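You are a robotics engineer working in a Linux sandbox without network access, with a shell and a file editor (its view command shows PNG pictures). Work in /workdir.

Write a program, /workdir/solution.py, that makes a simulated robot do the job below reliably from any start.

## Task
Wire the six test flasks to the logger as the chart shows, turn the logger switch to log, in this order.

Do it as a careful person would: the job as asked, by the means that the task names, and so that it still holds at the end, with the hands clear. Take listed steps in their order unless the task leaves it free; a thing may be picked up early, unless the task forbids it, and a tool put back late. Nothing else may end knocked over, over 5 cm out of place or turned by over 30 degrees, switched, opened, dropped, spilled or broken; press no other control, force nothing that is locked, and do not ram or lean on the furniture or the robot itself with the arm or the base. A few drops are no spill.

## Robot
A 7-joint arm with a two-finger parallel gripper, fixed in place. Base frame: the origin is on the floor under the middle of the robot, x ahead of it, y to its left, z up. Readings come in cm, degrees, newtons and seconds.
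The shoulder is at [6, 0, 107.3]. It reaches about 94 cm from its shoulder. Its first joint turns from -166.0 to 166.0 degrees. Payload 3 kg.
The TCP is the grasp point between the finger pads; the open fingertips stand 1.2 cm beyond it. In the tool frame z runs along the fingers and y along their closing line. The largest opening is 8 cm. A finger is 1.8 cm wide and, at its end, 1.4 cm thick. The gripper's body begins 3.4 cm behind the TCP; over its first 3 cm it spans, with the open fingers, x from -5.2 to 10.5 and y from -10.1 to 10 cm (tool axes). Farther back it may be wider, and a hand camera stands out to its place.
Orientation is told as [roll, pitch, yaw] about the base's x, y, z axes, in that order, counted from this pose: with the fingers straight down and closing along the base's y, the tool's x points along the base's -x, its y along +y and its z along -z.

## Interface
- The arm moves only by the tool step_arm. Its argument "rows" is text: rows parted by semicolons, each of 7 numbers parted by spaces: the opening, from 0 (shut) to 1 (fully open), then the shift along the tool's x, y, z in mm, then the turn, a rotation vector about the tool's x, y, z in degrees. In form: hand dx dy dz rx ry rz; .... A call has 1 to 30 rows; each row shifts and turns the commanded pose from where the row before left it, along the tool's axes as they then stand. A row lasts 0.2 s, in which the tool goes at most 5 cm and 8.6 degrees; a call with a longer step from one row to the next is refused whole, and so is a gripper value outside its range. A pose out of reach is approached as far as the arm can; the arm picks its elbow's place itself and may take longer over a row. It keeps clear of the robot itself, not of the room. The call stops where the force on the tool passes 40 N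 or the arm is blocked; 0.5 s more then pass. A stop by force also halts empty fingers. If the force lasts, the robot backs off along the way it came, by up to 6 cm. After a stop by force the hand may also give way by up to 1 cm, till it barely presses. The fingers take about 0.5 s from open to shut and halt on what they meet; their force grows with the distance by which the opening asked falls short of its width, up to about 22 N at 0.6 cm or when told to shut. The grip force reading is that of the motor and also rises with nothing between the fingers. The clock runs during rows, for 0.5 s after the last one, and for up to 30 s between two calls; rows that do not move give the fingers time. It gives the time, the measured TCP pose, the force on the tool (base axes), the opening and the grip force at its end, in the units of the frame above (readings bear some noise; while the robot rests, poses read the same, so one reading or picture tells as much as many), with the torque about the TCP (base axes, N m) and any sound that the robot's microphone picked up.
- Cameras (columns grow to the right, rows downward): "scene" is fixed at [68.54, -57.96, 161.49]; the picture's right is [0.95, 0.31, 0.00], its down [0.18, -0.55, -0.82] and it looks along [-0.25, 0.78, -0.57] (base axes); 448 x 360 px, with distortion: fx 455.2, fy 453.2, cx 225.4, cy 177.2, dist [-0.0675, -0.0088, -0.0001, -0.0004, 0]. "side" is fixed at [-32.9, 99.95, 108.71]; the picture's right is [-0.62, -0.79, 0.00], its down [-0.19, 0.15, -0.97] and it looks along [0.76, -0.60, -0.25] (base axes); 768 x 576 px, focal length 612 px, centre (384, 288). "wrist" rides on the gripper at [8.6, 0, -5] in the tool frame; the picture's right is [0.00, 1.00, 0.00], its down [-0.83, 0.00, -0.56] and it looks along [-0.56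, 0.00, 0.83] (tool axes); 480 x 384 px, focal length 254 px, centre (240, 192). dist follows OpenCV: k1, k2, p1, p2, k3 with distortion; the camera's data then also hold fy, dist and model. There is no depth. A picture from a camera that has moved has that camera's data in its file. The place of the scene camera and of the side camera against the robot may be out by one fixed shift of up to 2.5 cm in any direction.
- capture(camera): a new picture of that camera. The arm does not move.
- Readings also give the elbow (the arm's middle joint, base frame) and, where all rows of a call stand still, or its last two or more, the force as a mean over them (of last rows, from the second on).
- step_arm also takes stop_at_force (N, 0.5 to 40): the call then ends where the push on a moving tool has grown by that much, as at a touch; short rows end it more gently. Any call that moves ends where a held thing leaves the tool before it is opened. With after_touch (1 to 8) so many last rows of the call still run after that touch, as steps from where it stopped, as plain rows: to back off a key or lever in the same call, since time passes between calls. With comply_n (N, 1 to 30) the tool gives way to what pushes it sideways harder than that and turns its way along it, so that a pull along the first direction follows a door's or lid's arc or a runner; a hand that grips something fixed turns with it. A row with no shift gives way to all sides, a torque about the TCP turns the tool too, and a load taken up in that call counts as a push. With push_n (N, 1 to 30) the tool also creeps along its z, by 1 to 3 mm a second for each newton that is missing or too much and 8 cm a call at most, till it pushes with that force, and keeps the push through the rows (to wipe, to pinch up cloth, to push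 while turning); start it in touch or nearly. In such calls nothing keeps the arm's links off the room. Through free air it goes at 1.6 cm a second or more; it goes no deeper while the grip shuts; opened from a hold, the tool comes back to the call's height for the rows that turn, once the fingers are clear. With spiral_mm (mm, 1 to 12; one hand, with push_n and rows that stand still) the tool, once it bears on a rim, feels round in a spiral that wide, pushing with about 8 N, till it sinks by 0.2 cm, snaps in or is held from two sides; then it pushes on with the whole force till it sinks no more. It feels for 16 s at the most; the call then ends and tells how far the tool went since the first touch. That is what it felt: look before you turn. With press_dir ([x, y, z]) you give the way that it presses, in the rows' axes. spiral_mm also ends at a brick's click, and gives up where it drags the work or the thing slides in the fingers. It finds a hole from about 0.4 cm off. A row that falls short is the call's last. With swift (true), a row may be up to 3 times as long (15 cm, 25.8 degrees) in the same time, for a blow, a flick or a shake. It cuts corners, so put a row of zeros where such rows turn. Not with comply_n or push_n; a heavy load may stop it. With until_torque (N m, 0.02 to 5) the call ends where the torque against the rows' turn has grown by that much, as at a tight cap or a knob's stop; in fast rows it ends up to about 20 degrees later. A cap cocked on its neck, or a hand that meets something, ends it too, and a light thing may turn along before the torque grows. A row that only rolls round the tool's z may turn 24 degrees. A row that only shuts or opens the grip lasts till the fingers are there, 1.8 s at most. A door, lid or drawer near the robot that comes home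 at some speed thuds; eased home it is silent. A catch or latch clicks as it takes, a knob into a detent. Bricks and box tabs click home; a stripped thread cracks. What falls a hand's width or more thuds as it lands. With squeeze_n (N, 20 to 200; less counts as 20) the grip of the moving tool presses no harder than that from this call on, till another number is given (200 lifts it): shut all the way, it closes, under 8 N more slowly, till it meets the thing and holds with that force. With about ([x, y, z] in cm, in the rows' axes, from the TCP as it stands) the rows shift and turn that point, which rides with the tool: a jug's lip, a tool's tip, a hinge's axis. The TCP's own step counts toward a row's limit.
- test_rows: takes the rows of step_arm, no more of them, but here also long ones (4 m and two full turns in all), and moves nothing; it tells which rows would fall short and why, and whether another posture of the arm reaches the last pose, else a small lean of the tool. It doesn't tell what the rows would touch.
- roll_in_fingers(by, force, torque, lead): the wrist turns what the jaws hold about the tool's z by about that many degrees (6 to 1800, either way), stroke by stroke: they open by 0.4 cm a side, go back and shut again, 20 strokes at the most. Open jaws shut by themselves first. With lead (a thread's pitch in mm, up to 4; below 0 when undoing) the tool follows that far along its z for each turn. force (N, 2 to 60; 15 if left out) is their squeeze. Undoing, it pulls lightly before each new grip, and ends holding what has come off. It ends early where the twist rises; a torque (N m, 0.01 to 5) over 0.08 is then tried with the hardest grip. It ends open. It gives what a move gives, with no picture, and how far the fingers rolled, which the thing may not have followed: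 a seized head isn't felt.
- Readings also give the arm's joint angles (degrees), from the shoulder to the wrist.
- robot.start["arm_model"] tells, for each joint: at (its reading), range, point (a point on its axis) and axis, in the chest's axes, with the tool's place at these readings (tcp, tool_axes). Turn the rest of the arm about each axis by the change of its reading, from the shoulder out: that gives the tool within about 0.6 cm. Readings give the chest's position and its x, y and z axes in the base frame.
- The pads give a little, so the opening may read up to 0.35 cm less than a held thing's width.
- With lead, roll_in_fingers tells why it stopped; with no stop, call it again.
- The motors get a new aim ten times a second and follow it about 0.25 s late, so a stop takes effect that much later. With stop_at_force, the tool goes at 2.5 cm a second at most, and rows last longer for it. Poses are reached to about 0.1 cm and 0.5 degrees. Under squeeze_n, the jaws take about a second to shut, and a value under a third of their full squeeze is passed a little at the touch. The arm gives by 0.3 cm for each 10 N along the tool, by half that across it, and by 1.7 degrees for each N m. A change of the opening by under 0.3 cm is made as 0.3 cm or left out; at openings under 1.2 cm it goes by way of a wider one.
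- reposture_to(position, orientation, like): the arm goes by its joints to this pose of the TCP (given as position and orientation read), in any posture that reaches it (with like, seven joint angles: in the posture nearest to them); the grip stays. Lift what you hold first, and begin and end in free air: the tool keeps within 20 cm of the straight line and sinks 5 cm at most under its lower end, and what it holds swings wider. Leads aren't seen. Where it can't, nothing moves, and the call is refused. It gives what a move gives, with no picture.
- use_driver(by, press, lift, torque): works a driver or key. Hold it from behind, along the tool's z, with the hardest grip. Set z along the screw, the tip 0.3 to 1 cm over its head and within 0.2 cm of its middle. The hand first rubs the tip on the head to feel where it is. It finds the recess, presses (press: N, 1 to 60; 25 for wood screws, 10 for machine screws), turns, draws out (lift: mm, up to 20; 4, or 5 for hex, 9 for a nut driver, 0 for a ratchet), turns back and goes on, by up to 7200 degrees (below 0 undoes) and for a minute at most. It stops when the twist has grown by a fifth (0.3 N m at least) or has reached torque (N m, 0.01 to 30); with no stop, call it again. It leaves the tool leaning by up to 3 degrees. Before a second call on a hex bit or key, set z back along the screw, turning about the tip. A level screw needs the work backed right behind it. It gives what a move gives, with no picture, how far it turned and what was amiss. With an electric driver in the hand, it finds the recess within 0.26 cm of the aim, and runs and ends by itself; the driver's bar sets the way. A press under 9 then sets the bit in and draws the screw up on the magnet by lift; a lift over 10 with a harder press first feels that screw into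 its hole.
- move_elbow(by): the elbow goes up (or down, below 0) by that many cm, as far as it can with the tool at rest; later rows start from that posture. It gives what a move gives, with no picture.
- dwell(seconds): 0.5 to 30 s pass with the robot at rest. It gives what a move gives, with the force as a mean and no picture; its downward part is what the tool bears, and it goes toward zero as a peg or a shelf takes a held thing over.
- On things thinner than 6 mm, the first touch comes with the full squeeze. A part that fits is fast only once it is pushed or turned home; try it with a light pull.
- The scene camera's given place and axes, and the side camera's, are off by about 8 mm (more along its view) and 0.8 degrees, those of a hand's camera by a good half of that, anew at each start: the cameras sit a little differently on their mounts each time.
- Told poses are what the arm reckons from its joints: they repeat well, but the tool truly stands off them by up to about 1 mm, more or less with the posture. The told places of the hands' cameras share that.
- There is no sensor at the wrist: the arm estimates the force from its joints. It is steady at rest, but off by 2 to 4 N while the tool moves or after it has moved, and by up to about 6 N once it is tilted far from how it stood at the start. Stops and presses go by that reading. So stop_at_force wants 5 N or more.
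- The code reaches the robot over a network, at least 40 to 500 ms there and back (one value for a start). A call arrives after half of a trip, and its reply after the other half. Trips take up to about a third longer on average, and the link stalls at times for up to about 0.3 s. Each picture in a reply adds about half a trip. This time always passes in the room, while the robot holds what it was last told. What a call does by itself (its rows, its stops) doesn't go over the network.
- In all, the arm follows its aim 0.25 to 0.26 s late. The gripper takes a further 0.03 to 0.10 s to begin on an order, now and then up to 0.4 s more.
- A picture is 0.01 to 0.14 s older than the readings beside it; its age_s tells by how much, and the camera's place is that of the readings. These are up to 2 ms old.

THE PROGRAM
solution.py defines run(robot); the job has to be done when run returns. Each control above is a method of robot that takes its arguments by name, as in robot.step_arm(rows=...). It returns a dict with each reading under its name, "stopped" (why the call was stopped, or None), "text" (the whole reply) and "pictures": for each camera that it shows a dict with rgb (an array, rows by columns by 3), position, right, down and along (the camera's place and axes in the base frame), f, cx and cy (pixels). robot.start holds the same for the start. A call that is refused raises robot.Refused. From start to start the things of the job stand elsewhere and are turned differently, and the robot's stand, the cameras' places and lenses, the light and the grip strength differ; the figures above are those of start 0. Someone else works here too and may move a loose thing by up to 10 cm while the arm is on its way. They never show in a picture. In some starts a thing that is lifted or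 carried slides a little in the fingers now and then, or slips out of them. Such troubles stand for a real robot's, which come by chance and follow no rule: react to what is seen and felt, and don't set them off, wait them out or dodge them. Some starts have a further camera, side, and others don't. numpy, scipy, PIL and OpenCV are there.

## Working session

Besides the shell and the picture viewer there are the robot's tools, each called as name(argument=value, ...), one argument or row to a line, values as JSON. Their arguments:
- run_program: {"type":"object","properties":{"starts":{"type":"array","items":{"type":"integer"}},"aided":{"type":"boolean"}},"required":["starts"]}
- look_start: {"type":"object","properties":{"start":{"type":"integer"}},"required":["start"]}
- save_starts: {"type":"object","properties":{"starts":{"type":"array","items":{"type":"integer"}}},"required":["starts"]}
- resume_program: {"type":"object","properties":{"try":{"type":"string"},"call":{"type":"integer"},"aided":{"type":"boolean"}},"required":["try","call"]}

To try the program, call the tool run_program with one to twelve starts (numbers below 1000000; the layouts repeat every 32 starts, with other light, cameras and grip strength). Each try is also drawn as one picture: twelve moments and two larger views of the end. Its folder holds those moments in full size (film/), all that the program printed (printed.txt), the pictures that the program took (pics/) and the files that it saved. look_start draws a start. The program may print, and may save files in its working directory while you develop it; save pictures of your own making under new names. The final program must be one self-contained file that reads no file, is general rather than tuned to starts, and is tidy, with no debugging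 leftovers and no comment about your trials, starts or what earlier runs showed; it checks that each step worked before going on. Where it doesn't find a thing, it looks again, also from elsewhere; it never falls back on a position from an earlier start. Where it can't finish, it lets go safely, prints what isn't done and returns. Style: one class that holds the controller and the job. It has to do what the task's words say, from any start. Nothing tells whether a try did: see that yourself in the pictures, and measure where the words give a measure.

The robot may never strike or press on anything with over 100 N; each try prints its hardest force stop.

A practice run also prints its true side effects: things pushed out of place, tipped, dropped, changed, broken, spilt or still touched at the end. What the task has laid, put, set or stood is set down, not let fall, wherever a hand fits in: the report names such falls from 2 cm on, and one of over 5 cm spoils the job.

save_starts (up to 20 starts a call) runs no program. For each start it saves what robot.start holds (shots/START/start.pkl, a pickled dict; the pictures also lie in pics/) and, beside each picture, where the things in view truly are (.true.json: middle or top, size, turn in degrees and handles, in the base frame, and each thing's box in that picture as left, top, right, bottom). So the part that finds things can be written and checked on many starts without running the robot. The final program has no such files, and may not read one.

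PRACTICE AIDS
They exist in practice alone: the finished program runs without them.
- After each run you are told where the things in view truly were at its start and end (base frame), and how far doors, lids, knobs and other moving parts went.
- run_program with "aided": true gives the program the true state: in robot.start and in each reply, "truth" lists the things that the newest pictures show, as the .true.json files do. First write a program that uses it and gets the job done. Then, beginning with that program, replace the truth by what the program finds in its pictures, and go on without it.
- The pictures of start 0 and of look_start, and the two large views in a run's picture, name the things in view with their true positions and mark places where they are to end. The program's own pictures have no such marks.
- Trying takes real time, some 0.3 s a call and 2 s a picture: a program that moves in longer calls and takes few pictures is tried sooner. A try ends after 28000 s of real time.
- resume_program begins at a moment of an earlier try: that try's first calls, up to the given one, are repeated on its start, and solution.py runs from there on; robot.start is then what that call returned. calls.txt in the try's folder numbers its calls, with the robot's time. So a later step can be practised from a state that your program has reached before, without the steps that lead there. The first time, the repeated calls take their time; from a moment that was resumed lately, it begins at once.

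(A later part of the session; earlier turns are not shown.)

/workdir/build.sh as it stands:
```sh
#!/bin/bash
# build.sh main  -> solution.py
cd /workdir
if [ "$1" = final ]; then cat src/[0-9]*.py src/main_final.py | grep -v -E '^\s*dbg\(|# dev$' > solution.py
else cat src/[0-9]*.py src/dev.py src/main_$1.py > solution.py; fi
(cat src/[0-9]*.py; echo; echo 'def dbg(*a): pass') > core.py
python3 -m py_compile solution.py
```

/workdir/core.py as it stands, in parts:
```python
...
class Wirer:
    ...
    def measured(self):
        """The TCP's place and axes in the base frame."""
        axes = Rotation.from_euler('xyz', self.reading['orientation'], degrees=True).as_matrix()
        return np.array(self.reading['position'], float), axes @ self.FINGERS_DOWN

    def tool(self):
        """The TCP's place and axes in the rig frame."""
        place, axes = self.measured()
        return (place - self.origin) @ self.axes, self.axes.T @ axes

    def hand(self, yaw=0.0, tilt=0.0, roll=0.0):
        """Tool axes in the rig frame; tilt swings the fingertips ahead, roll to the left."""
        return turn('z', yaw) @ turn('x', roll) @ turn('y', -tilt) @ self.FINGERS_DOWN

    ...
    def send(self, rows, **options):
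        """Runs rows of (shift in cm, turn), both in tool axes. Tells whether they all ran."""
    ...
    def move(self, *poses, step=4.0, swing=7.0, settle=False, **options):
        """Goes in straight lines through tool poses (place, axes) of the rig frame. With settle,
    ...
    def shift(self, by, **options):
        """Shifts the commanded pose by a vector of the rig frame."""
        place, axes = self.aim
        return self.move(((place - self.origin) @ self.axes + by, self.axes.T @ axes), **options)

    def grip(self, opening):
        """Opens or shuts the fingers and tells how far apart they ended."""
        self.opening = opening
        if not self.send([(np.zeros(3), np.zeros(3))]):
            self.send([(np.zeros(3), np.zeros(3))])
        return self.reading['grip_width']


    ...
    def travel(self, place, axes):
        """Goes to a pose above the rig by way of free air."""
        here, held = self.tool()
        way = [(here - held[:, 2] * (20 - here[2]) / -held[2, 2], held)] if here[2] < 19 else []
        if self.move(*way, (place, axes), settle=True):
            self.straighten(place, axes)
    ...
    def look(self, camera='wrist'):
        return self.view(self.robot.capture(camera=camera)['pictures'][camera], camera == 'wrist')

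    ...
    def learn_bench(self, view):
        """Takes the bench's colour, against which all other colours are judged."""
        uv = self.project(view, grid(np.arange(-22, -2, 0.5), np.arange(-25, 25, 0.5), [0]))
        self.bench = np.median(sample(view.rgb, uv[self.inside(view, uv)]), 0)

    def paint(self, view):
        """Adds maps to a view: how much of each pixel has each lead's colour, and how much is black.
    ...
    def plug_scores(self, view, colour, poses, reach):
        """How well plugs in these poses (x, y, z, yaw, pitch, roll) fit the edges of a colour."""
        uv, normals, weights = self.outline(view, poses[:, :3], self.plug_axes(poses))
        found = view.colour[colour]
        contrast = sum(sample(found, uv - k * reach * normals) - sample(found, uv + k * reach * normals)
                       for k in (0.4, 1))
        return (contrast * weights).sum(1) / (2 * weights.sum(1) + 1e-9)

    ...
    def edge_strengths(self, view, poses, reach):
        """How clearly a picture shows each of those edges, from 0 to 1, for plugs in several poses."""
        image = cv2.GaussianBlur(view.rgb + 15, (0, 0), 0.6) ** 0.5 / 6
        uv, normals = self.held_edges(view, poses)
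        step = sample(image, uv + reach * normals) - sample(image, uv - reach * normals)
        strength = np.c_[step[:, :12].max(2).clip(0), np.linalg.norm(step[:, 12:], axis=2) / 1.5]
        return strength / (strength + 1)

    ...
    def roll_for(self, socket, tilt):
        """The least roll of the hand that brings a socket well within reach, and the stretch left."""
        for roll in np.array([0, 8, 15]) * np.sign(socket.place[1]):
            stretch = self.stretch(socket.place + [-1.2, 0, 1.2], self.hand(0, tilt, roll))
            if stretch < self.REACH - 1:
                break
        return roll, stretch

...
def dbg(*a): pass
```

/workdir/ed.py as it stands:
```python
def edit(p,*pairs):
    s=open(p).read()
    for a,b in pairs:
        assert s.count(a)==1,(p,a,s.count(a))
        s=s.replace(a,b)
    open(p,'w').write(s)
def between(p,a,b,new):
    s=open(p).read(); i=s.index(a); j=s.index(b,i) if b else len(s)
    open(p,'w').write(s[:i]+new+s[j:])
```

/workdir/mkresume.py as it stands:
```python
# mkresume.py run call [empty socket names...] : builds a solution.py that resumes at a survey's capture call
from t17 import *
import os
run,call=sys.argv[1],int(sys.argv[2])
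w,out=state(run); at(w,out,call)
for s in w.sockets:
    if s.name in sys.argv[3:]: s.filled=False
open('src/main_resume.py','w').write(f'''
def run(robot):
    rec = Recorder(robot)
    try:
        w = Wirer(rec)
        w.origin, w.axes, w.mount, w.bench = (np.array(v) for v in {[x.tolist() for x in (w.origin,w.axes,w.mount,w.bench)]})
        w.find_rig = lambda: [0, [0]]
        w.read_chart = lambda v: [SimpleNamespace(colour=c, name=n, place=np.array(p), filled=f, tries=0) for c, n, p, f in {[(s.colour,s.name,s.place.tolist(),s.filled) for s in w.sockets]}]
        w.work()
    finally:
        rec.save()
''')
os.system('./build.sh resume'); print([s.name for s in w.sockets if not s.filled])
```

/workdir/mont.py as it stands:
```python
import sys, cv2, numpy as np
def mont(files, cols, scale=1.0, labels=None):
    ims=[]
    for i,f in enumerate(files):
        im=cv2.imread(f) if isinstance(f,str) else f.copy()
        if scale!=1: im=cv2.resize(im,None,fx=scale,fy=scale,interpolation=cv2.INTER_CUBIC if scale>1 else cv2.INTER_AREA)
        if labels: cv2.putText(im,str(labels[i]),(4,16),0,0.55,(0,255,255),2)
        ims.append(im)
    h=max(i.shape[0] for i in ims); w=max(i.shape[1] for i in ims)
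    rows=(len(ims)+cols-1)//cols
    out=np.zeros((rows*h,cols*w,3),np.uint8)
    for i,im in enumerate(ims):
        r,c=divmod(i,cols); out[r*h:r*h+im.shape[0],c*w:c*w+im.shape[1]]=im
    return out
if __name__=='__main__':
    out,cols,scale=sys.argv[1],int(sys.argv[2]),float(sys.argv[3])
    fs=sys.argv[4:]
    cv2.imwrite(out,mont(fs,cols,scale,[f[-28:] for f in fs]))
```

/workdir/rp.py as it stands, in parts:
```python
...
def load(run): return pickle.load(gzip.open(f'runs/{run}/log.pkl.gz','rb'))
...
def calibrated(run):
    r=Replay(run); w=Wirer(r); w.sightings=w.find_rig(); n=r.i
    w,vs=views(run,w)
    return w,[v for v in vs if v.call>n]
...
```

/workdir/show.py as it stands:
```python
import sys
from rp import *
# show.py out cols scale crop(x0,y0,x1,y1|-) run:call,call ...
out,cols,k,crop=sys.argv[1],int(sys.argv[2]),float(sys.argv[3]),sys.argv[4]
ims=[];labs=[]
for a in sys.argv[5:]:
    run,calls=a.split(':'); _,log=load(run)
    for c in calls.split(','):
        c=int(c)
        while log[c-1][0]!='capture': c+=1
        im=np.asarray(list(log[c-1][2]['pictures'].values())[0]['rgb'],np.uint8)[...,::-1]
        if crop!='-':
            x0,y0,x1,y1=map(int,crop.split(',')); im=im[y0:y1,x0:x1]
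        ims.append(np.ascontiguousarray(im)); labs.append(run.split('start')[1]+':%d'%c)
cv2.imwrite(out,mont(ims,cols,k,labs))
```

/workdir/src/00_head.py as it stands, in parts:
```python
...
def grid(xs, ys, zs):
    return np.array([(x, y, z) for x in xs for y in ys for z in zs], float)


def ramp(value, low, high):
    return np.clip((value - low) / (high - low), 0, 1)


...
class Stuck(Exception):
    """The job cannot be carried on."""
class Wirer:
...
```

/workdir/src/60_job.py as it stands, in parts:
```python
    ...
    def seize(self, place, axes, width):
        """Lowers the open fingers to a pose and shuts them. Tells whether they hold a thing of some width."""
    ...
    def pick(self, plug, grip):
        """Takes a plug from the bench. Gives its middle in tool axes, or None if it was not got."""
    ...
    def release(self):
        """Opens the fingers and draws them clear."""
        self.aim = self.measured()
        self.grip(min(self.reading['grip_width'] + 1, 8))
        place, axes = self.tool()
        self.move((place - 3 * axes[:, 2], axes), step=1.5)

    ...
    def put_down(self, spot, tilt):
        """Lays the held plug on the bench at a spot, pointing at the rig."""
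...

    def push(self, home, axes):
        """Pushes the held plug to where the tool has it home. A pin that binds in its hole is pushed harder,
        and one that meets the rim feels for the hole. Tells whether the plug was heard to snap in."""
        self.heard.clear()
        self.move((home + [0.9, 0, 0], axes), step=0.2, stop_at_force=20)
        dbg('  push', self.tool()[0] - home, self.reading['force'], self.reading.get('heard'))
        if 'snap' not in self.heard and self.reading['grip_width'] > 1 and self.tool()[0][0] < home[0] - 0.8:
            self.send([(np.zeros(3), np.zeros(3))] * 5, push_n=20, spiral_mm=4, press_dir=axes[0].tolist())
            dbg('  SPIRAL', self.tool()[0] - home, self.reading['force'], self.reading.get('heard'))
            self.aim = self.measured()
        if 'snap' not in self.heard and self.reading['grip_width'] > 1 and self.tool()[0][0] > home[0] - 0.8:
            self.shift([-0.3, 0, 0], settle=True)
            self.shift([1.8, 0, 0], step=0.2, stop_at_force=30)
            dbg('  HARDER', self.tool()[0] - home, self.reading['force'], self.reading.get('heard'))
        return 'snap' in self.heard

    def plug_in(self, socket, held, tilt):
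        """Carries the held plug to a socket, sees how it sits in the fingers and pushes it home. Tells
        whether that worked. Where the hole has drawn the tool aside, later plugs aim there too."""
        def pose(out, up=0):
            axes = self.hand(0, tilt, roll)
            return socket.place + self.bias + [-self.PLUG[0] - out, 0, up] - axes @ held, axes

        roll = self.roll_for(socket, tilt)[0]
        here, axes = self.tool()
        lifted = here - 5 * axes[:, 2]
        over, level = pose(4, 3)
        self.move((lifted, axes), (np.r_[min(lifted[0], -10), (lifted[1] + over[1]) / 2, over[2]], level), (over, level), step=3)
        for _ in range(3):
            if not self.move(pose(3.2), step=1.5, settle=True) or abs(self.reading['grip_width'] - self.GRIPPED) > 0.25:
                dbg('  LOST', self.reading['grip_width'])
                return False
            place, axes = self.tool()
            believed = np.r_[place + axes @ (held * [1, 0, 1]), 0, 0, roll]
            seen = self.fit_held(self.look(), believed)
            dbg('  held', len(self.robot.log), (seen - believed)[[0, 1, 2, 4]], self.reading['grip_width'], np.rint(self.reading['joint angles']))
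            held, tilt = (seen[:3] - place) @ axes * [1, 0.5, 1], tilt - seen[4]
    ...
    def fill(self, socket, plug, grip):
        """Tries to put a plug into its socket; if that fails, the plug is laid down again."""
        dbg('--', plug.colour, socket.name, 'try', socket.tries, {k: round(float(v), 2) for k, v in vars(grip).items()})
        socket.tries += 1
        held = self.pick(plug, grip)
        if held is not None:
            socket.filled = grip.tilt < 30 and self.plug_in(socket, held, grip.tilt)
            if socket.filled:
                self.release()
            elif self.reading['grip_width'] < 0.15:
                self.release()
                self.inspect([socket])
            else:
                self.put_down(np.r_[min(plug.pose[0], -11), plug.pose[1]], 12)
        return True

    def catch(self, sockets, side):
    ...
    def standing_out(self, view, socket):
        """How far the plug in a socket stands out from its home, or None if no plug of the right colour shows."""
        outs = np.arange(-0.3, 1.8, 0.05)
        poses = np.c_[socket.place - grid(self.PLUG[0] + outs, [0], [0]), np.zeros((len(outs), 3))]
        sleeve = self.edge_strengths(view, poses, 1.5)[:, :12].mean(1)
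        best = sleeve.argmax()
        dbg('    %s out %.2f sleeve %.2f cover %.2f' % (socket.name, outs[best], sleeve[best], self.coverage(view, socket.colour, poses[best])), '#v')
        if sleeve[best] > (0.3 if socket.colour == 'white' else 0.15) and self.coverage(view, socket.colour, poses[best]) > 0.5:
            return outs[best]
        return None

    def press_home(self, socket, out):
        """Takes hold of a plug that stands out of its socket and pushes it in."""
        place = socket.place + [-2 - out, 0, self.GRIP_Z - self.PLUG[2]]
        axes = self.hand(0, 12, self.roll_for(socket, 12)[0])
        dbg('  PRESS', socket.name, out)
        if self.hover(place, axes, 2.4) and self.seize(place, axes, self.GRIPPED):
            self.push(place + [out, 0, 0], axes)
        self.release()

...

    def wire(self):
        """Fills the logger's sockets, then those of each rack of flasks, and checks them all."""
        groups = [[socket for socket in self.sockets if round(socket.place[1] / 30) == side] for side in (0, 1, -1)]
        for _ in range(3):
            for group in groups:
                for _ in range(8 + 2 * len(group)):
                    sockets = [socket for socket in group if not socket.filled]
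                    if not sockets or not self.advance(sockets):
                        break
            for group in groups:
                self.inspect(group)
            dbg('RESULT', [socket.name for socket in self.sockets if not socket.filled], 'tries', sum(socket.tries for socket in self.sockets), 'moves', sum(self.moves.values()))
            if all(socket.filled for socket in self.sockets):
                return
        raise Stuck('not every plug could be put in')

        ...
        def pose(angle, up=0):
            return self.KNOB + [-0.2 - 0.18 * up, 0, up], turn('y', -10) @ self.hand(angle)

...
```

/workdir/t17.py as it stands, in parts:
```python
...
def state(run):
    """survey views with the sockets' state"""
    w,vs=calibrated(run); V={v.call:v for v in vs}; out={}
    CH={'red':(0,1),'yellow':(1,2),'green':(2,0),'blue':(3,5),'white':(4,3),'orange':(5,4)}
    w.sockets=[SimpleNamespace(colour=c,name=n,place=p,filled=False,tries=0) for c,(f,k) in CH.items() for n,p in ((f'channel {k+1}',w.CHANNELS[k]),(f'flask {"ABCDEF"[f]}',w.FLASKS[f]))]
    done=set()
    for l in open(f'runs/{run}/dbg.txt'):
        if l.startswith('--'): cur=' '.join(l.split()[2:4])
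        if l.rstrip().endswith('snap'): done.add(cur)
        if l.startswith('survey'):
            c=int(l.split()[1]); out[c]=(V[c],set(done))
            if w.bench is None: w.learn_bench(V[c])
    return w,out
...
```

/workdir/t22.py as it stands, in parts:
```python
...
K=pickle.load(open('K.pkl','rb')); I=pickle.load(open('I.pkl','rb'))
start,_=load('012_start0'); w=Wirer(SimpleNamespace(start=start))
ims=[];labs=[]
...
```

View /workdir/v/a.png

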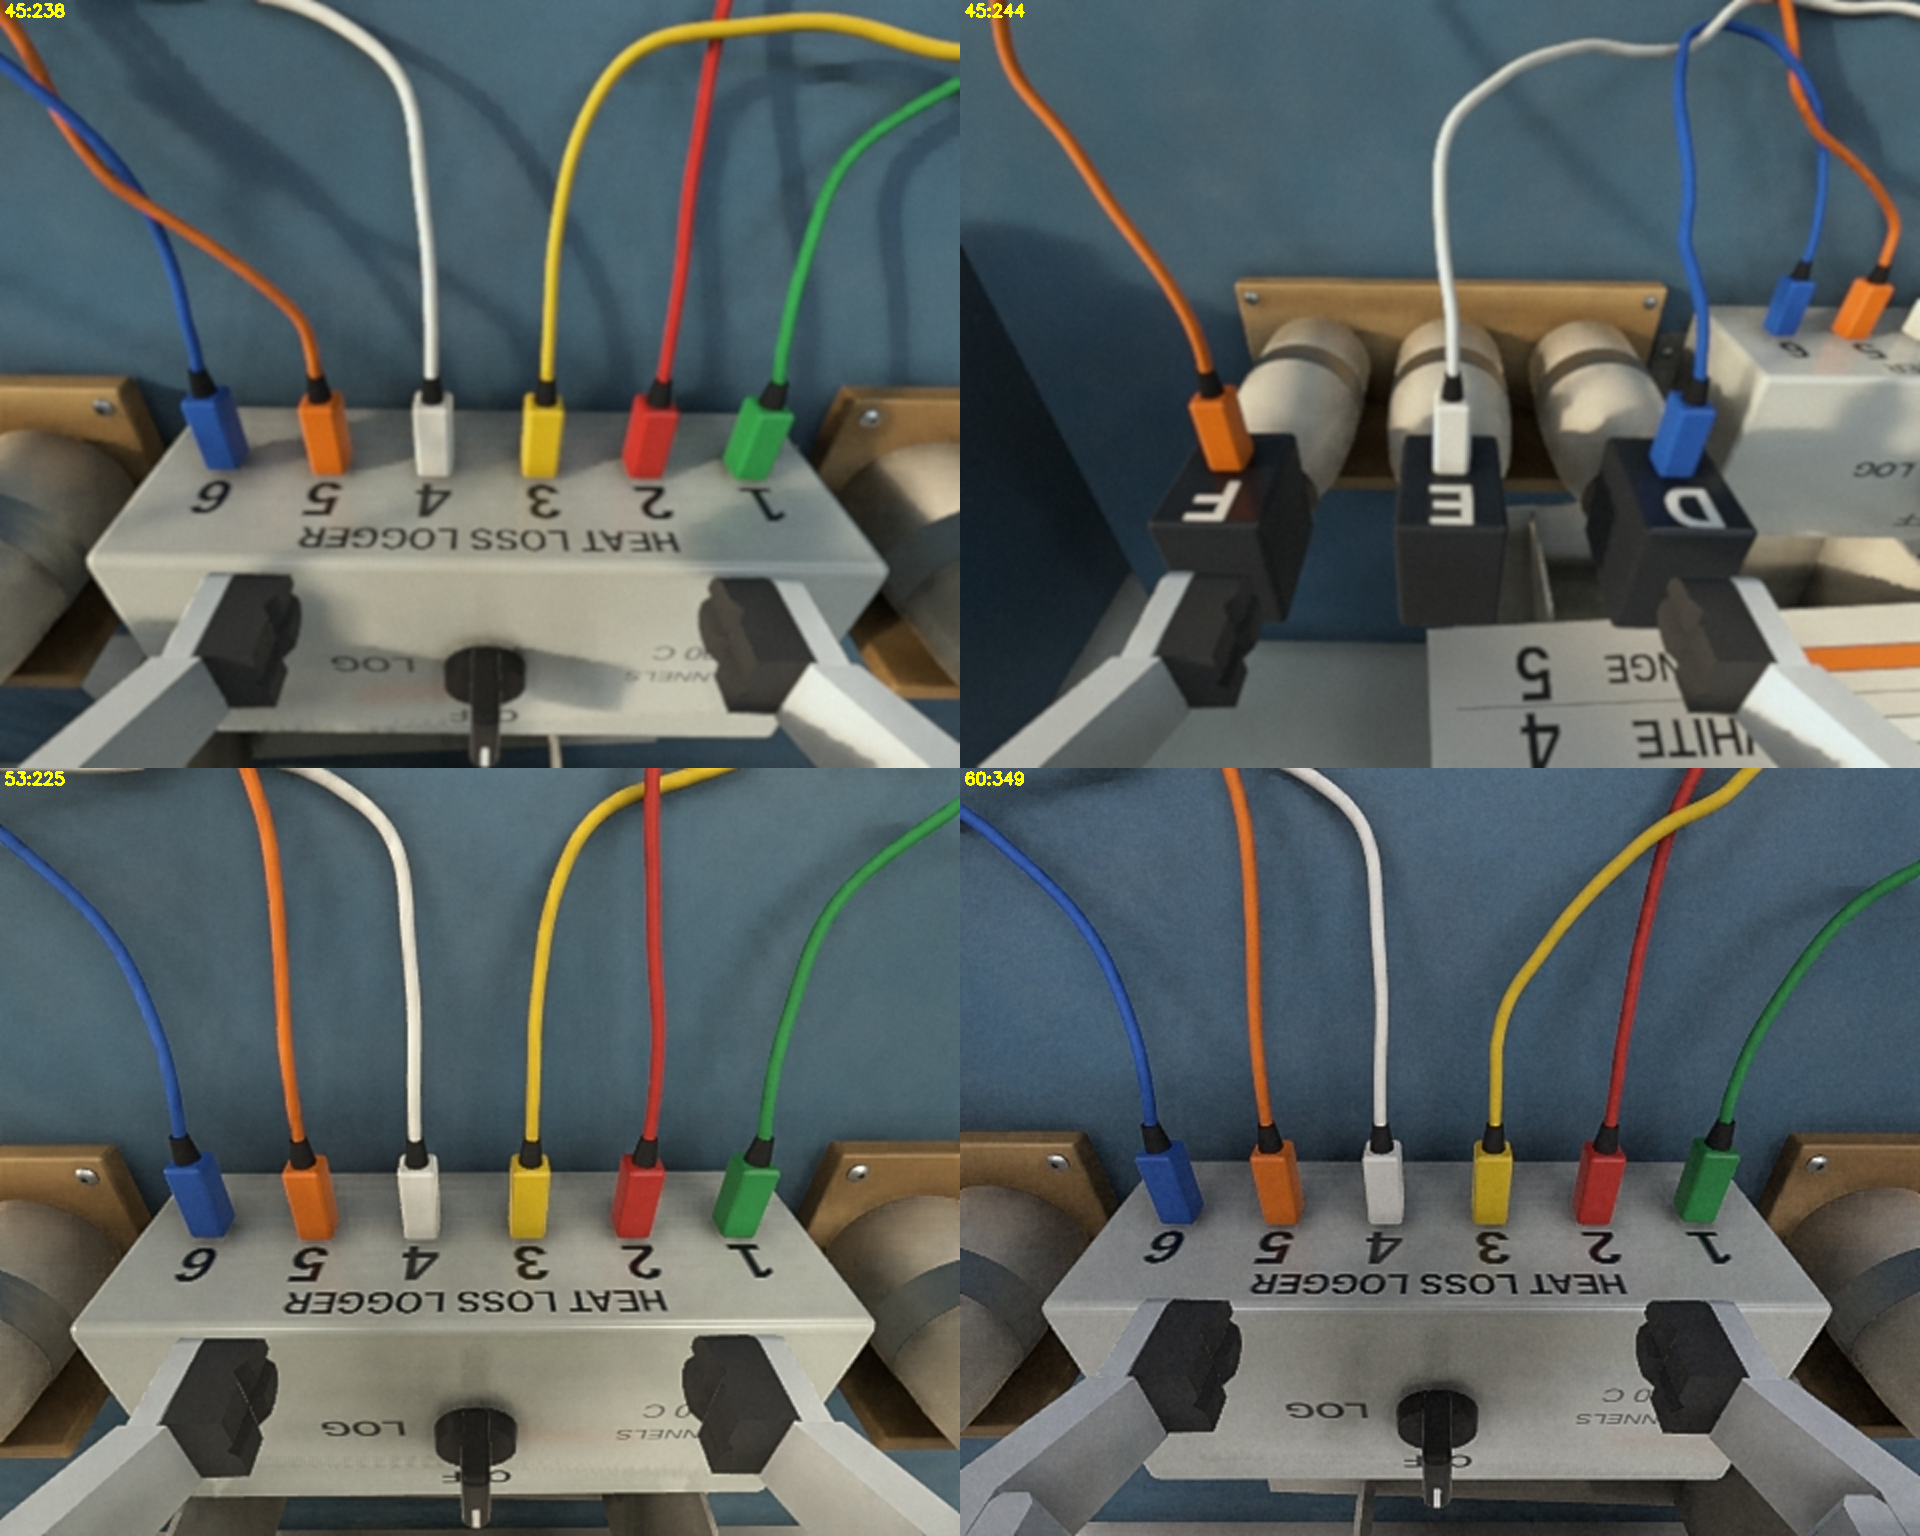

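```bash
cd /workdir; cat > t26.py <<'E'
# collects the inspection pictures of runs into I2.pkl
from rp import *
import glob,re,sys,os
from multiprocessing import Pool
def one(run):
    w,vs=calibrated(run); V={v.call:v for v in vs}; g=[]; out=[]
    for l in open(f'runs/{run}/dbg.txt'):
        if l.startswith('survey') and w.bench is None: w.learn_bench(V[int(l.split()[1])])
        m=re.match(r'\s+(\w+ \w) out (\S+)',l)
        if m: g.append(m[1])
        elif l.startswith('inspect'):
            c=int(l.split()[1])
            if c in V: out.append((run,g,{k:getattr(w,k) for k in('origin','axes','mount','bench','tool_in_camera')},V[c]))
            g=[]
    return out
if __name__=='__main__':
    runs=[os.path.basename(p) for a in sys.argv[1:] for p in sorted(glob.glob(f'runs/{a}_*'))]
    with Pool(4) as p: R=p.map(one,runs)
    pickle.dump(sum(R,[]),open('I2.pkl','wb'))
E
nproc; time python3 t26.py 013 015 016
cat > t27.py <<'E'
from rp import *
I=pickle.load(open('I2.pkl','rb'))
start,_=load('012_start0'); w=Wirer(SimpleNamespace(start=start))
CH={'red':(0,1),'yellow':(1,2),'green':(2,0),'blue':(3,5),'white':(4,3),'orange':(5,4)}
S={n:(c,p) for c,(f,k) in CH.items() for n,p in ((f'channel {k+1}',w.CHANNELS[k]),(f'flask {"ABCDEF"[f]}',w.FLASKS[f]))}
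res=[]
for run,g,st,v in I:
    if len(g)<3: continue
    vars(w).update(st); w.paint(v); M=[]
    for n in sorted(g):
        c,pl=S[n]
        outs=np.arange(-0.4,1.0,0.02)
        poses=np.c_[pl-grid(1.5+outs,[0],[0]),np.zeros((len(outs),3))]
        E=w.edge_strengths(v,poses,1.5); E1=w.edge_strengths(v,poses,1.0)
        O=w.plug_scores(v,c,poses,1.8)
        ms=[E[:,:12].mean(1),E[:,6:12].mean(1),E[:,:6].mean(1),E1[:,12:17].mean(1),E[:,:17].mean(1),E1[:,:17].mean(1),O,O+E[:,:17].mean(1)]
        M.append([outs[m.argmax()] for m in ms])
    M=np.array(M); res.append((run,v.call,sorted(g),M))
pickle.dump(res,open('R.pkl','wb'))
D=np.vstack([M-np.median(M,0) for *_,M in res]); names=[(r,c,n) for r,c,g,M in res for n in g]
print('mad',np.abs(D).mean(0).round(3)); print('p95',np.percentile(np.abs(D),95,axis=0).round(3))
for n,d in zip(names,D):
    if (np.abs(d)>0.13).sum()>=2: print(n,d.round(2))
for n in S: print(n,np.median([d for k,d in zip(names,D) if k[2]==n],0).round(2))
E
python3 t27.py
```

```text
2
mad [0.02  0.021 0.024 0.074 0.019 0.019 0.054 0.025]
p95 [0.06  0.06  0.07  0.42  0.06  0.05  0.221 0.08 ]
('013_start37', 289, 'channel 4') [0.01 0.   0.04 0.41 0.02 0.01 0.22 0.08]
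('013_start37', 289, 'channel 6') [-0.31 -0.48 -0.36 -0.01 -0.34 -0.37 -0.44 -0.32]
('013_start37', 406, 'channel 6') [-0.34 -0.48 -0.37 -0.01 -0.37 -0.35 -0.43 -0.33]
('013_start37', 472, 'channel 4') [ 0.02  0.    0.03  0.41  0.03  0.01 -0.43  0.03]
('013_start37', 472, 'channel 6') [-0.3  -0.28 -0.33  0.01 -0.31 -0.37 -0.43 -0.29]
('013_start38', 258, 'channel 2') [0.14 0.14 0.14 0.04 0.14 0.13 0.11 0.1 ]
('013_start38', 258, 'channel 4') [ 0.    0.    0.    0.4   0.    0.01 -0.19  0.04]
('013_start45', 238, 'channel 4') [ 0.03  0.    0.03  0.36  0.01  0.02 -0.38  0.06]
('013_start45', 238, 'channel 6') [0.21 0.2  0.15 0.   0.19 0.2  0.34 0.26]
('015_start53', 225, 'channel 6') [0.2  0.2  0.17 0.   0.17 0.21 0.26 0.22]
('015_start54', 212, 'channel 6') [0.02 0.03 0.03 0.24 0.02 0.   0.15 0.08]
('015_start69', 252, 'flask B') [0.18 0.18 0.16 0.14 0.16 0.16 0.06 0.12]
('016_start41', 202, 'channel 4') [-0.02 -0.01 -0.01  0.39  0.02  0.    0.17  0.06]
('016_start44', 245, 'flask C') [ 0.32  0.36  0.3  -0.38  0.36  0.34  0.6   0.34]
('016_start50', 224, 'channel 4') [-0.02 -0.02  0.02  0.41  0.   -0.01 -0.14 -0.04]
('016_start60', 349, 'channel 1') [0.15 0.15 0.15 0.01 0.15 0.16 0.18 0.15]
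channel 2 [-0.01  0.   -0.01  0.01 -0.01 -0.01 -0.01 -0.01]
flask A [0. 0. 0. 0. 0. 0. 0. 0.]
channel 3 [ 0.    0.    0.01 -0.02  0.01  0.01 -0.02  0.  ]
flask B [0.   0.   0.01 0.   0.   0.   0.   0.  ]
channel 1 [-0.01  0.   -0.02  0.   -0.01 -0.02  0.02  0.  ]
flask C [ 0.    0.   -0.02  0.    0.    0.    0.    0.  ]
channel 6 [ 0.    0.   -0.01  0.   -0.01  0.    0.07  0.02]
flask D [-0.02 -0.01 -0.02  0.    0.   -0.02  0.   -0.02]
channel 4 [ 0.    0.    0.02  0.39  0.01  0.01 -0.03  0.  ]
flask E [0.  0.  0.  0.  0.  0.  0.2 0. ]
channel 5 [ 0.    0.    0.01 -0.01  0.01  0.    0.    0.  ]
flask F [0.   0.   0.   0.02 0.   0.   0.   0.02]
real	0m44.381s
user	1m20.148s
sys	0m5.356s
```

```bash
cd /workdir; for a in "013_start45 blue channel" "015_start53 blue channel" "016_start60 green channel" "015_start69 yellow flask" "013_start38 red channel"; do set -- $a; echo "== $a"; grep -v '#v' runs/$1/dbg.txt | awk -v c="$2" -v k="$3" '/^--/{p=($2==c && $3==k)} /^survey/{p=0} p&&/held|push|HARD|SPIRAL|stop/{print}' | cut -c1-130; grep -c "TOW $2" runs/$1/dbg.txt; done; grep -h "  push" runs/015_start53/dbg.txt
```

```text
== 013_start45 blue channel
  held 43 [ 0.11 -0.01  0.   -1.17] 1.19 [ 49.  27.   2. 138. -30.   4.  36.]
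   [stop #45] stopped in row 12: the force on the tool changed by as much as was ask
  push [-0.2  -0.04 -0.04] [3.6, 2.6, -2.7] snap
2
== 015_start53 blue channel
  held 44 [ 0.16  0.04 -0.05  1.36] 1.21 [ 43.  35.  -2. 121.  12.  12. -15.]
   [stop #46] stopped in row 13: the force on the tool changed by as much as was ask
  push [-0.07 -0.05 -0.07] [4.0, 3.3, 1.0] snap
0
== 016_start60 green channel
  held 28 [ 0.05  0.06 -0.02 -0.02] 1.22 [ 64.  40.   2. 110. -18.  19.  37.]
   [stop #30] stopped in row 15: the force on the tool changed by as much as was ask
  push [ 0.   -0.02 -0.02] [-3.1, -1.2, 1.5] snap
5
== 015_start69 yellow flask
  held 171 [-0.07 -0.08 -0.01  0.73] 1.22 [ 65.  44.  14.  84. -22.  44.  44.]
   [stop #173] stopped in row 13: the force on the tool changed by as much as was ask
  push [0.03 0.01 0.02] [3.9, 3.4, 0.0] snap
0
== 013_start38 red channel
  held 141 [-0.1   0.12 -0.    1.43] 1.22 [ 54.  37.  14. 118. -40.  19.  56.]
   [stop #143] stopped in row 12: the force on the tool changed by as much as was ask
  push [-0.15 -0.11 -0.05] [4.4, 3.0, -2.4] snap
0
  push [ 0.21 -0.07 -0.06] [-1.4, -5.6, 5.0] snap
  push [-0.07 -0.05 -0.07] [4.0, 3.3, 1.0] snap
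  push [ 0.11 -0.08  0.  ] [0.8, -0.8, 2.1] snap
  push [ 0.13 -0.05 -0.06] [-0.3, -2.5, 2.8] snap
  push [ 0.09 -0.08 -0.01] [-0.3, -2.6, 2.1] snap
  push [ 0.09 -0.06 -0.04] [1.3, 0.1, 0.0] snap
  push [ 0.29 -0.07 -0.06] [0.1, -4.9, 2.5] snap
  push [ 0.3  -0.08 -0.04] [-0.5, -2.5, 4.2] snap
  push [ 0.35 -0.06 -0.06] [-0.1, -6.3, 1.8] snap
  push [ 0.03 -0.05 -0.01] [-2.0, -1.9, 3.0] snap
  push [ 0.16 -0.04 -0.08] [-1.4, -1.9, 0.1] snap
  push [ 0.14 -0.05  0.01] [-0.4, -1.7, 2.2] snap
```

```bash
cd /workdir; grep -n "tries=0" src/*.py; python3 - <<'E'
from ed import *
between('src/60_job.py','    def push(self, home, axes):','    def plug_in(','''    def push(self, home, axes):
        """Pushes the held plug to where the tool has it home. A pin that meets the rim feels for the hole.
        A second push takes the plug the last of the way, and is harder if the pin binds. Tells whether the
        plug was heard to snap in."""
        self.heard.clear()
        self.move((home + [0.9, 0, 0], axes), step=0.2, stop_at_force=20)
        dbg('  push', self.tool()[0] - home, self.reading['force'], self.reading.get('heard'))
        if 'snap' not in self.heard and self.reading['grip_width'] > 1 and self.tool()[0][0] < home[0] - 0.8:
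            self.send([(np.zeros(3), np.zeros(3))] * 5, push_n=20, spiral_mm=4, press_dir=axes[0].tolist())
            dbg('  SPIRAL', self.tool()[0] - home, self.reading['force'], self.reading.get('heard'))
            self.aim = self.measured()
        if 'snap' not in self.heard and self.reading['grip_width'] > 1 and self.tool()[0][0] > home[0] - 0.8:
            self.shift([-0.3, 0, 0], settle=True)
            self.shift([1.8, 0, 0], step=0.2, stop_at_force=30)
            dbg('  HARDER', self.tool()[0] - home, self.reading['force'], self.reading.get('heard'))
        if 'snap' in self.heard:
            self.aim = self.measured()
            self.shift([0.7, 0, 0], step=0.15, stop_at_force=14)
            dbg('  again', self.tool()[0] - home, self.reading['force'], self.reading.get('heard'))
        return 'snap' in self.heard

''')
edit('src/60_job.py',
('''        """Pushes the held plug to where the tool has it home. A pin that meets the rim feels for the hole.
        A second push takes the plug the last of the way, and is harder if the pin binds. Tells whether the
        plug was heard to snap in."""''','''        """Pushes the held plug to where the tool has it home. A pin that meets the rim feels for the hole,
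        and one that binds is pushed harder. The snap comes a little short of home, so a last push follows
        it. Tells whether the plug was heard to snap in."""'''),
('''        """Carries the held plug to a socket, sees how it sits in the fingers and pushes it home. Tells
        whether that worked. Where the hole has drawn the tool aside, later plugs aim there too."""''',
'''        """Carries the held plug to a socket, sees how it sits in the fingers and pushes it home. Tells
        whether that worked. On the way up it draws back with its pin dipped, to shed any lead that has
        come to lie on that. Where the hole has drawn the tool aside, later plugs aim there too."""'''),
('''        lifted = here - 5 * axes[:, 2]
        over, level = pose(4, 3)
        self.move((lifted, axes), (np.r_[min(lifted[0], -10), (lifted[1] + over[1]) / 2, over[2]], level), (over, level), step=3)
''','''        lifted, (over, level) = here - 5 * axes[:, 2], pose(4, 3)
        rise = ramp(socket.place[2], 5, 14)
        back = np.r_[min(lifted[0], -10 - 7 * rise), (lifted[1] + over[1]) / 2, over[2]]
        self.move((lifted, axes), (back, self.hand(0, tilt - 25 * rise, roll)), (over, level), step=3)
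'''),
('''        held = self.pick(plug, grip)
        if held is not None:
            socket.filled = grip.tilt < 30 and self.plug_in(socket, held, grip.tilt)
            if socket.filled:
                self.release()
            elif self.reading['grip_width'] < 0.15:
                self.release()
                self.inspect([socket])
            else:
                self.put_down(np.r_[min(plug.pose[0], -11), plug.pose[1]], 12)
        return True
''','''        held = self.pick(plug, grip)
        if held is not None:
            socket.filled = grip.tilt < 30 and self.plug_in(socket, held, grip.tilt)
            lost = self.reading['grip_width'] < 0.15
            if socket.filled or lost:
                self.release()
            else:
                self.put_down(np.r_[min(plug.pose[0], -11), plug.pose[1]], 12)
            if lost:
                self.inspect([socket])
        return True
'''),
('outs = np.arange(-0.3, 1.8, 0.05)','outs = np.arange(-0.3, 1.8, 0.02)'),
)
between('src/60_job.py','    def press_home(','    def wire(','''    def reseat(self, socket, out, afresh):
        """Takes hold of a plug that stands out of its socket and pushes it in. With afresh, it is first
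        drawn right out and back, to free a lead that may be caught in front of it."""
        place = socket.place + [-2 - out, 0, self.GRIP_Z - self.PLUG[2]]
        axes = self.hand(0, 12, self.roll_for(socket, 12)[0])
        dbg('  RESEAT', socket.name, out, afresh)
        self.opening = 2.4
        if self.move((place - 12 * axes[:, 2], axes), (place - 4 * axes[:, 2], axes), step=2) and self.seize(place, axes, self.GRIPPED):
            if afresh and self.shift([-3, 0, 0], step=0.2) and self.move((place + [-15, 0, 1], self.hand(0, -18)), step=2):
                if not self.plug_in(socket, (socket.place - [self.PLUG[0] + out, 0, 0] - place) @ axes * [1, 0, 1], 12):
                    self.put_down(np.r_[-14, socket.place[1]], 12)
                    return
            else:
                self.push(place + [out, 0, 0], axes)
        self.release()

    def inspect(self, sockets):
        """Looks at some neighbouring sockets to learn which of them are filled. A plug that stands out
        farther than its neighbours is pushed home, or plugged in afresh if that does not help. Sockets that
        do not seem filled are looked at from other sides as well."""
        doubtful, pressed = sockets, []
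        for aside in (0, 2, -4, 4):
            place = np.mean([socket.place for socket in sockets], 0) + [-5, aside, 10]
            self.opening = 8
            self.travel((-9, place[1], 24), self.hand(0, 5))
            self.move((place, self.hand()), settle=True)
            view = self.paint(self.look())
            outs = {socket.name: self.standing_out(view, socket) for socket in sockets}
            level = min(np.median([0.1, *(out for out in outs.values() if out is not None)]), 0.35)
            for socket in doubtful:
                out = outs[socket.name]
                socket.filled = out is not None and out < level + (0.27 if socket.name in pressed else 0.13)
                if out is not None and not socket.filled:
                    self.reseat(socket, out - level, afresh=pressed.count(socket.name) == 1)
                    pressed.append(socket.name)
            doubtful = [socket for socket in doubtful if not socket.filled]
            dbg('inspect', len(self.robot.log), 'EMPTY' * bool(doubtful), *[socket.name for socket in doubtful])
            if not doubtful:
                return

''')
E
python3 mkresume.py 016_start44 178; grep -n "survey" runs/016_start44/dbg.txt | tail -6; sed -n 174,180p runs/016_start44/calls.txt | cut -c1-120
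```

```text
src/35_chart.py:84:                    return [SimpleNamespace(colour=colour, name=name, place=place, filled=False, tries=0)
src/main_resume.py:8:        w.read_chart = lambda v: [SimpleNamespace(colour=c, name=n, place=np.array(p), filled=f, tries=0) for c, n, p, f in [('red', 'channel 2', [0.0, 6.0, 4.0], True), ('red', 'flask A', [-0.05, 37.0, 15.0], True), ('yellow', 'channel 3', [0.0, 2.0, 4.0], True), ('yellow', 'flask B', [-0.05, 28.5, 15.0], True), ('green', 'channel 1', [0.0, 10.0, 4.0], True), ('green', 'flask C', [-0.05, 20.0, 15.0], True), ('blue', 'channel 6', [0.0, -10.0, 4.0], True), ('blue', 'flask D', [-0.05, -20.0, 15.0], False), ('white', 'channel 4', [0.0, -2.0, 4.0], True), ('white', 'flask E', [-0.05, -28.5, 15.0], True), ('orange', 'channel 5', [0.0, -6.0, 4.0], True), ('orange', 'flask F', [-0.05, -37.0, 15.0], True)]]
['flask C', 'flask D', 'flask E', 'flask F']
106:survey 152 re(-14.4,42.8,4)0.78 gr(-16.1,32.6,31)0.77
116:survey 167 gr(-16.0,32.6,32)0.79
123:survey 178 gr(-10.4,30.5,-8)0.81
136:survey 196 or(-9.4,-42.9,0)0.80 bl(-13.2,-33.1,-22)0.75 wh(-10.7,-38.5,-23)0.85
147:survey 211 or(-9.4,-42.8,2)0.79 bl(-13.2,-33.0,-22)0.77
157:survey 226 or(-9.4,-42.9,2)0.80
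174 349.5 s step_arm
175 350.8 s step_arm
176 352.2 s step_arm
177 354.7 s step_arm
178 355.1 s capture
179 357.7 s step_arm
180 360.2 s step_arm
```

```bash
cd /workdir; python3 - <<'E'
from ed import *
edit('src/60_job.py',
('''                if out is not None and not socket.filled:
                    self.reseat(socket, out - level, afresh=pressed.count(socket.name) == 1)
''','''                if out is not None and not socket.filled:
                    if pressed.count(socket.name) == 3:
                        raise Stuck(f'the plug in {socket.name} does not go home')
                    self.reseat(socket, out - level, afresh=pressed.count(socket.name) == 1)
'''))
E
python3 mkresume.py 016_start44 178
```

```text
['flask C', 'flask D', 'flask E', 'flask F']
```

resume_program(
  try="016_start44",
  call=178,
)

```text
start 44: the program ran to its end; ended at 525 s after 86 calls; force stops 0; side effects: none; picture: runs/017_start44/film.png
truly, at the start (base frame, cm): red lead middle [33.4, 26.9, 73.0]; red plug middle [45.7, 47.8, 73.6], turned -85.0 degrees; red plug middle [49.3, 8.5, 73.6], turned -85.0 degrees; yellow lead middle [35.1, 31.6, 73.2]; yellow plug middle [50.0, 43.9, 73.6], turned -104.0 degrees; yellow plug middle [42.3, 13.7, 73.6], turned -104.0 degrees; green lead middle [39.7, 24.3, 73.3]; green plug middle [43.8, 37.8, 73.6], turned -70.0 degrees; green plug middle [51.5, 16.5, 73.6], turned -70.0 degrees; blue lead middle [41.2, -15.2, 73.3]; blue plug middle [46.8, -28.2, 73.6], turned -104.0 degrees; blue plug middle [52.2, -6.2, 73.6], turned -104.0 degrees; white lead middle [38.3, -17.6, 73.2]; white plug middle [49.0, -33.7, 73.6], turned -92.0 degrees; white plug middle [50.3, -2.6, 73.6], turned -92.0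 degrees; orange lead middle [36.2, -18.3, 73.2]
truly, at the end (base frame, cm): red lead middle [44.8, 28.4, 76.8]; red plug middle [58.4, 42.0, 88.0], turned -90.0 degrees; red plug middle [58.4, 11.0, 77.0], turned -90.0 degrees; yellow lead middle [48.6, 20.6, 77.8]; yellow plug middle [58.4, 33.5, 88.0], turned -90.0 degrees; yellow plug middle [58.4, 7.0, 77.0], turned -90.0 degrees; green lead middle [49.5, 21.4, 79.5]; green plug middle [58.4, 25.0, 88.0], turned -90.0 degrees; green plug middle [58.4, 15.0, 77.0], turned -90.0 degrees; blue lead middle [49.0, -10.9, 80.2]; blue plug middle [58.4, -15.0, 88.0], turned -90.0 degrees; blue plug middle [58.4, -5.0, 77.0], turned -90.0 degrees; white lead middle [47.7, -11.1, 78.2]; white plug middle [58.4, -23.5, 88.0], turned -90.0 degrees; white plug middle [58.4, 3.0, 77.0], turned -90.0 degrees; orange lead middle [43.9, -17.7, 77.3]
All six flasks are wired and the logger is switched to LOG.
```

```bash
cd /workdir; grep -v "delay\|held score" runs/017_start44/dbg.txt | cut -c1-140 | head -70; python3 mkresume.py 016_start44 226
```

```text
survey 2 gr(-10.4,30.5,-7)0.81
-- green flask C try 0 {'tilt': 12.0, 'ahead': -0.5, 'aside': 0.0, 'opening': 2.4, 'cost': 0.08}
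  hover 5 [ 0.12 -0.03  0.57] 0.65
  down [ 0.   -0.04 -0.02] [-0.8, 1.7, 1.5]
  held 11 [ 0.15  0.01 -0.01  1.72] 1.2 [ 30.  13.  -3. 135. -14.  22.  40.]
   [stop #13] stopped in row 15: the force on the tool changed by as much as was ask
  push [ 0.17  0.01 -0.  ] [-6.1, -2.7, 1.0] snap
   [stop #14] stopped in row 5: the force on the tool changed by as much as was aske
  again [0.17 0.01 0.01] [-2.0, -0.1, -0.7] None
survey 18 or(-9.4,-42.9,1)0.79 bl(-13.1,-33.1,-21)0.76 wh(-10.8,-38.4,-22)0.84
-- blue flask D try 0 {'tilt': 12.0, 'ahead': -0.5, 'aside': 0.0, 'opening': 2.4, 'cost': 0.0}
  hover 21 [ 0.11 -0.08 -2.84] 0.59
  down [ 0.12  0.   -0.03] [0.4, 1.7, 0.4]
  held 27 [0.15 0.05 0.03 2.03] 1.2 [ 14.  10. -29. 142.  24.  19. -36.]
   [stop #29] stopped in row 15: the force on the tool changed by as much as was ask
  push [0.21 0.01 0.04] [-4.9, 2.7, 1.4] snap
   [stop #30] stopped in row 5: the force on the tool changed by as much as was aske
  again [0.21 0.02 0.02] [-2.9, 1.2, 0.1] None
  straighten 33 [ 12.   1. -44. 132.  -8.  60. -27.]
    -> [ 12.   1. -44. 132.  -8.  60. -27.] [0. 0. 0.]
survey 35 or(-9.4,-42.9,1)0.81 wh(-10.9,-38.4,-22)0.83
-- white flask E try 0 {'tilt': 12.0, 'ahead': -0.5, 'aside': 0.0, 'opening': 2.4, 'cost': 0.0}
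  hover 38 [0.18 0.06 0.28] 0.71
  down [ 0.04 -0.08  0.03] [0.4, 1.1, 1.2]
  held 44 [-0.03  0.02  0.05  0.76] 1.2 [ 11.  16. -35. 135.  33.  24. -52.]
   [stop #46] stopped in row 15: the force on the tool changed by as much as was ask
  push [ 0.07 -0.02  0.01] [-1.0, 1.8, -2.1] snap
   [stop #47] stopped in row 5: the force on the tool changed by as much as was aske
  again [ 0.06 -0.01  0.  ] [-1.1, 1.4, -1.7] None
  straighten 50 [ 19.   1. -50. 132.  -7.  60. -27.]
    -> [-10.   1. -21. 132.  -8.  60. -27.] [ 0.02  0.   -0.03]
survey 52 or(-9.4,-42.9,2)0.78
-- orange flask F try 0 {'tilt': 12.0, 'ahead': -0.5, 'aside': 0.0, 'opening': 2.4, 'cost': 0.02}
  hover 55 [ 0.28  0.01 -2.01] 0.67
  down [ 0.07 -0.05  0.03] [1.0, 1.2, -0.1]
  held 61 [-0.04  0.04  0.03  0.94] 1.2 [-10.  20. -23. 126.  30.  28. -57.]
   [stop #63] stopped in row 15: the force on the tool changed by as much as was ask
  push [0.14 0.   0.04] [-1.5, 1.9, 0.1] snap
   [stop #64] stopped in row 4: the force on the tool changed by as much as was aske
  again [0.14 0.01 0.03] [-2.1, 1.0, 0.9] None
    channel 2 out 0.12 sleeve 0.40 cover 1.00 #v
    channel 3 out 0.12 sleeve 0.47 cover 1.00 #v
    channel 1 out 0.12 sleeve 0.32 cover 0.99 #v
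    channel 6 out 0.10 sleeve 0.31 cover 1.00 #v
    channel 4 out 0.12 sleeve 0.49 cover 1.00 #v
    channel 5 out 0.10 sleeve 0.44 cover 1.00 #v
inspect 69 
    flask A out 0.10 sleeve 0.39 cover 1.00 #v
    flask B out 0.10 sleeve 0.43 cover 1.00 #v
    flask C out 0.06 sleeve 0.28 cover 1.00 #v
inspect 72 
    flask D out 0.00 sleeve 0.37 cover 0.97 #v
    flask E out 0.04 sleeve 0.45 cover 1.00 #v
    flask F out 0.04 sleeve 0.42 cover 1.00 #v
inspect 75 
RESULT [] tries 4 moves 0
knob at 77 0 156.59862
   [stop #81] stopped in row 22: the torque grew by the amount asked; the commanded 
knob click 1.19 [0.0, 2.3, -1.0] [-0.53, 0.4, 0.18] [37.0, 31.0, -30.5, 121.4, 31.2, 25.9, 73.8]
knob at 85 -90 100.010605
['flask F']
```

resume_program(
  try="016_start44",
  call=226,
)

```text
start 44: the program ran to its end; ended at 574 s after 65 calls; force stops 0; side effects: none; picture: runs/018_start44/film.png
truly, at the start (base frame, cm): red lead middle [33.4, 26.9, 73.0]; red plug middle [45.7, 47.8, 73.6], turned -85.0 degrees; red plug middle [49.3, 8.5, 73.6], turned -85.0 degrees; yellow lead middle [35.1, 31.6, 73.2]; yellow plug middle [50.0, 43.9, 73.6], turned -104.0 degrees; yellow plug middle [42.3, 13.7, 73.6], turned -104.0 degrees; green lead middle [39.7, 24.3, 73.3]; green plug middle [43.8, 37.8, 73.6], turned -70.0 degrees; green plug middle [51.5, 16.5, 73.6], turned -70.0 degrees; blue lead middle [41.2, -15.2, 73.3]; blue plug middle [46.8, -28.2, 73.6], turned -104.0 degrees; blue plug middle [52.2, -6.2, 73.6], turned -104.0 degrees; white lead middle [38.3, -17.6, 73.2]; white plug middle [49.0, -33.7, 73.6], turned -92.0 degrees; white plug middle [50.3, -2.6, 73.6], turned -92.0 degrees; orange lead middle [36.2, -18.3, 73.2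]
truly, at the end (base frame, cm): red lead middle [44.8, 28.4, 76.8]; red plug middle [58.4, 42.0, 88.0], turned -90.0 degrees; red plug middle [58.4, 11.0, 77.0], turned -90.0 degrees; yellow lead middle [49.3, 18.7, 79.8]; yellow plug middle [58.4, 33.5, 88.0], turned -90.0 degrees; yellow plug middle [58.4, 7.0, 77.0], turned -90.0 degrees; green lead middle [49.1, 20.9, 80.2]; green plug middle [58.4, 25.0, 88.0], turned -90.0 degrees; green plug middle [58.4, 15.0, 77.0], turned -90.0 degrees; blue lead middle [49.3, -11.2, 79.7]; blue plug middle [58.4, -15.0, 88.0], turned -90.0 degrees; blue plug middle [58.4, -5.0, 77.0], turned -90.0 degrees; white lead middle [48.1, -10.7, 78.4]; white plug middle [58.4, -23.5, 88.0], turned -90.0 degrees; white plug middle [58.4, 3.0, 77.0], turned -90.0 degrees; orange lead middle [43.9, -17.8, 77.3]
All six flasks are wired and the logger is switched to LOG.
```

```bash
cd /workdir; grep -v "delay\|held score" runs/018_start44/dbg.txt | cut -c1-140 | sed -n 10,70p; python3 show.py v/a.png 3 1.3 - 018_start44:18,24,33,40
```

```text
    channel 3 out 0.14 sleeve 0.49 cover 1.00 #v
    channel 1 out 0.12 sleeve 0.30 cover 1.00 #v
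    channel 6 out 0.14 sleeve 0.31 cover 1.00 #v
    channel 4 out 0.16 sleeve 0.50 cover 1.00 #v
    channel 5 out 0.14 sleeve 0.46 cover 1.00 #v
inspect 19 
    flask A out 0.06 sleeve 0.40 cover 1.00 #v
    flask B out 0.02 sleeve 0.41 cover 1.00 #v
    flask C out 0.38 sleeve 0.24 cover 1.00 #v
  RESEAT flask C 0.3 False
  down [0.01 0.07 0.  ] [0.9, 1.0, -0.4]
   [stop #27] stopped in row 6: the force on the tool changed by as much as was aske
  push [-0.27  0.04  0.02] [-5.4, 1.1, -1.1] None
   [stop #29] stopped in row 7: the force on the tool changed by as much as was aske
  HARDER [-0.23  0.04  0.03] [-5.2, 0.2, 0.4] None
inspect 31 EMPTY flask C
    flask A out 0.10 sleeve 0.42 cover 1.00 #v
    flask B out 0.08 sleeve 0.44 cover 1.00 #v
    flask C out 0.38 sleeve 0.19 cover 1.00 #v
  RESEAT flask C 0.28 True
  down [0.12 0.01 0.02] [0.3, 0.9, 1.0]
  held 43 [ 0.06  0.02 -0.11  2.36] 1.2 [ 28.  13.  -1. 135. -14.  22.  40.]
   [stop #45] stopped in row 15: the force on the tool changed by as much as was ask
  push [0.16 0.03 0.02] [-1.4, 0.8, -0.5] snap
   [stop #46] stopped in row 5: the force on the tool changed by as much as was aske
  again [0.16 0.02 0.01] [-1.2, 1.2, -0.7] None
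inspect 48 EMPTY flask C
    flask A out 0.08 sleeve 0.36 cover 1.00 #v
    flask B out 0.08 sleeve 0.45 cover 1.00 #v
    flask C out 0.00 sleeve 0.32 cover 1.00 #v
inspect 51 
    flask D out 0.00 sleeve 0.37 cover 0.96 #v
    flask E out 0.04 sleeve 0.46 cover 1.00 #v
    flask F out 0.02 sleeve 0.44 cover 1.00 #v
inspect 54 
RESULT [] tries 1 moves 0
knob at 56 3 147.42265
   [stop #60] stopped in row 23: the torque grew by the amount asked; the commanded 
knob click 1.18 [1.3, -0.7, -0.2] [-0.25, 0.21, 0.15] [35.1, 30.3, -28.7, 121.5, 28.2, 25.7, 75.9]
knob at 64 -90 120.64364
```

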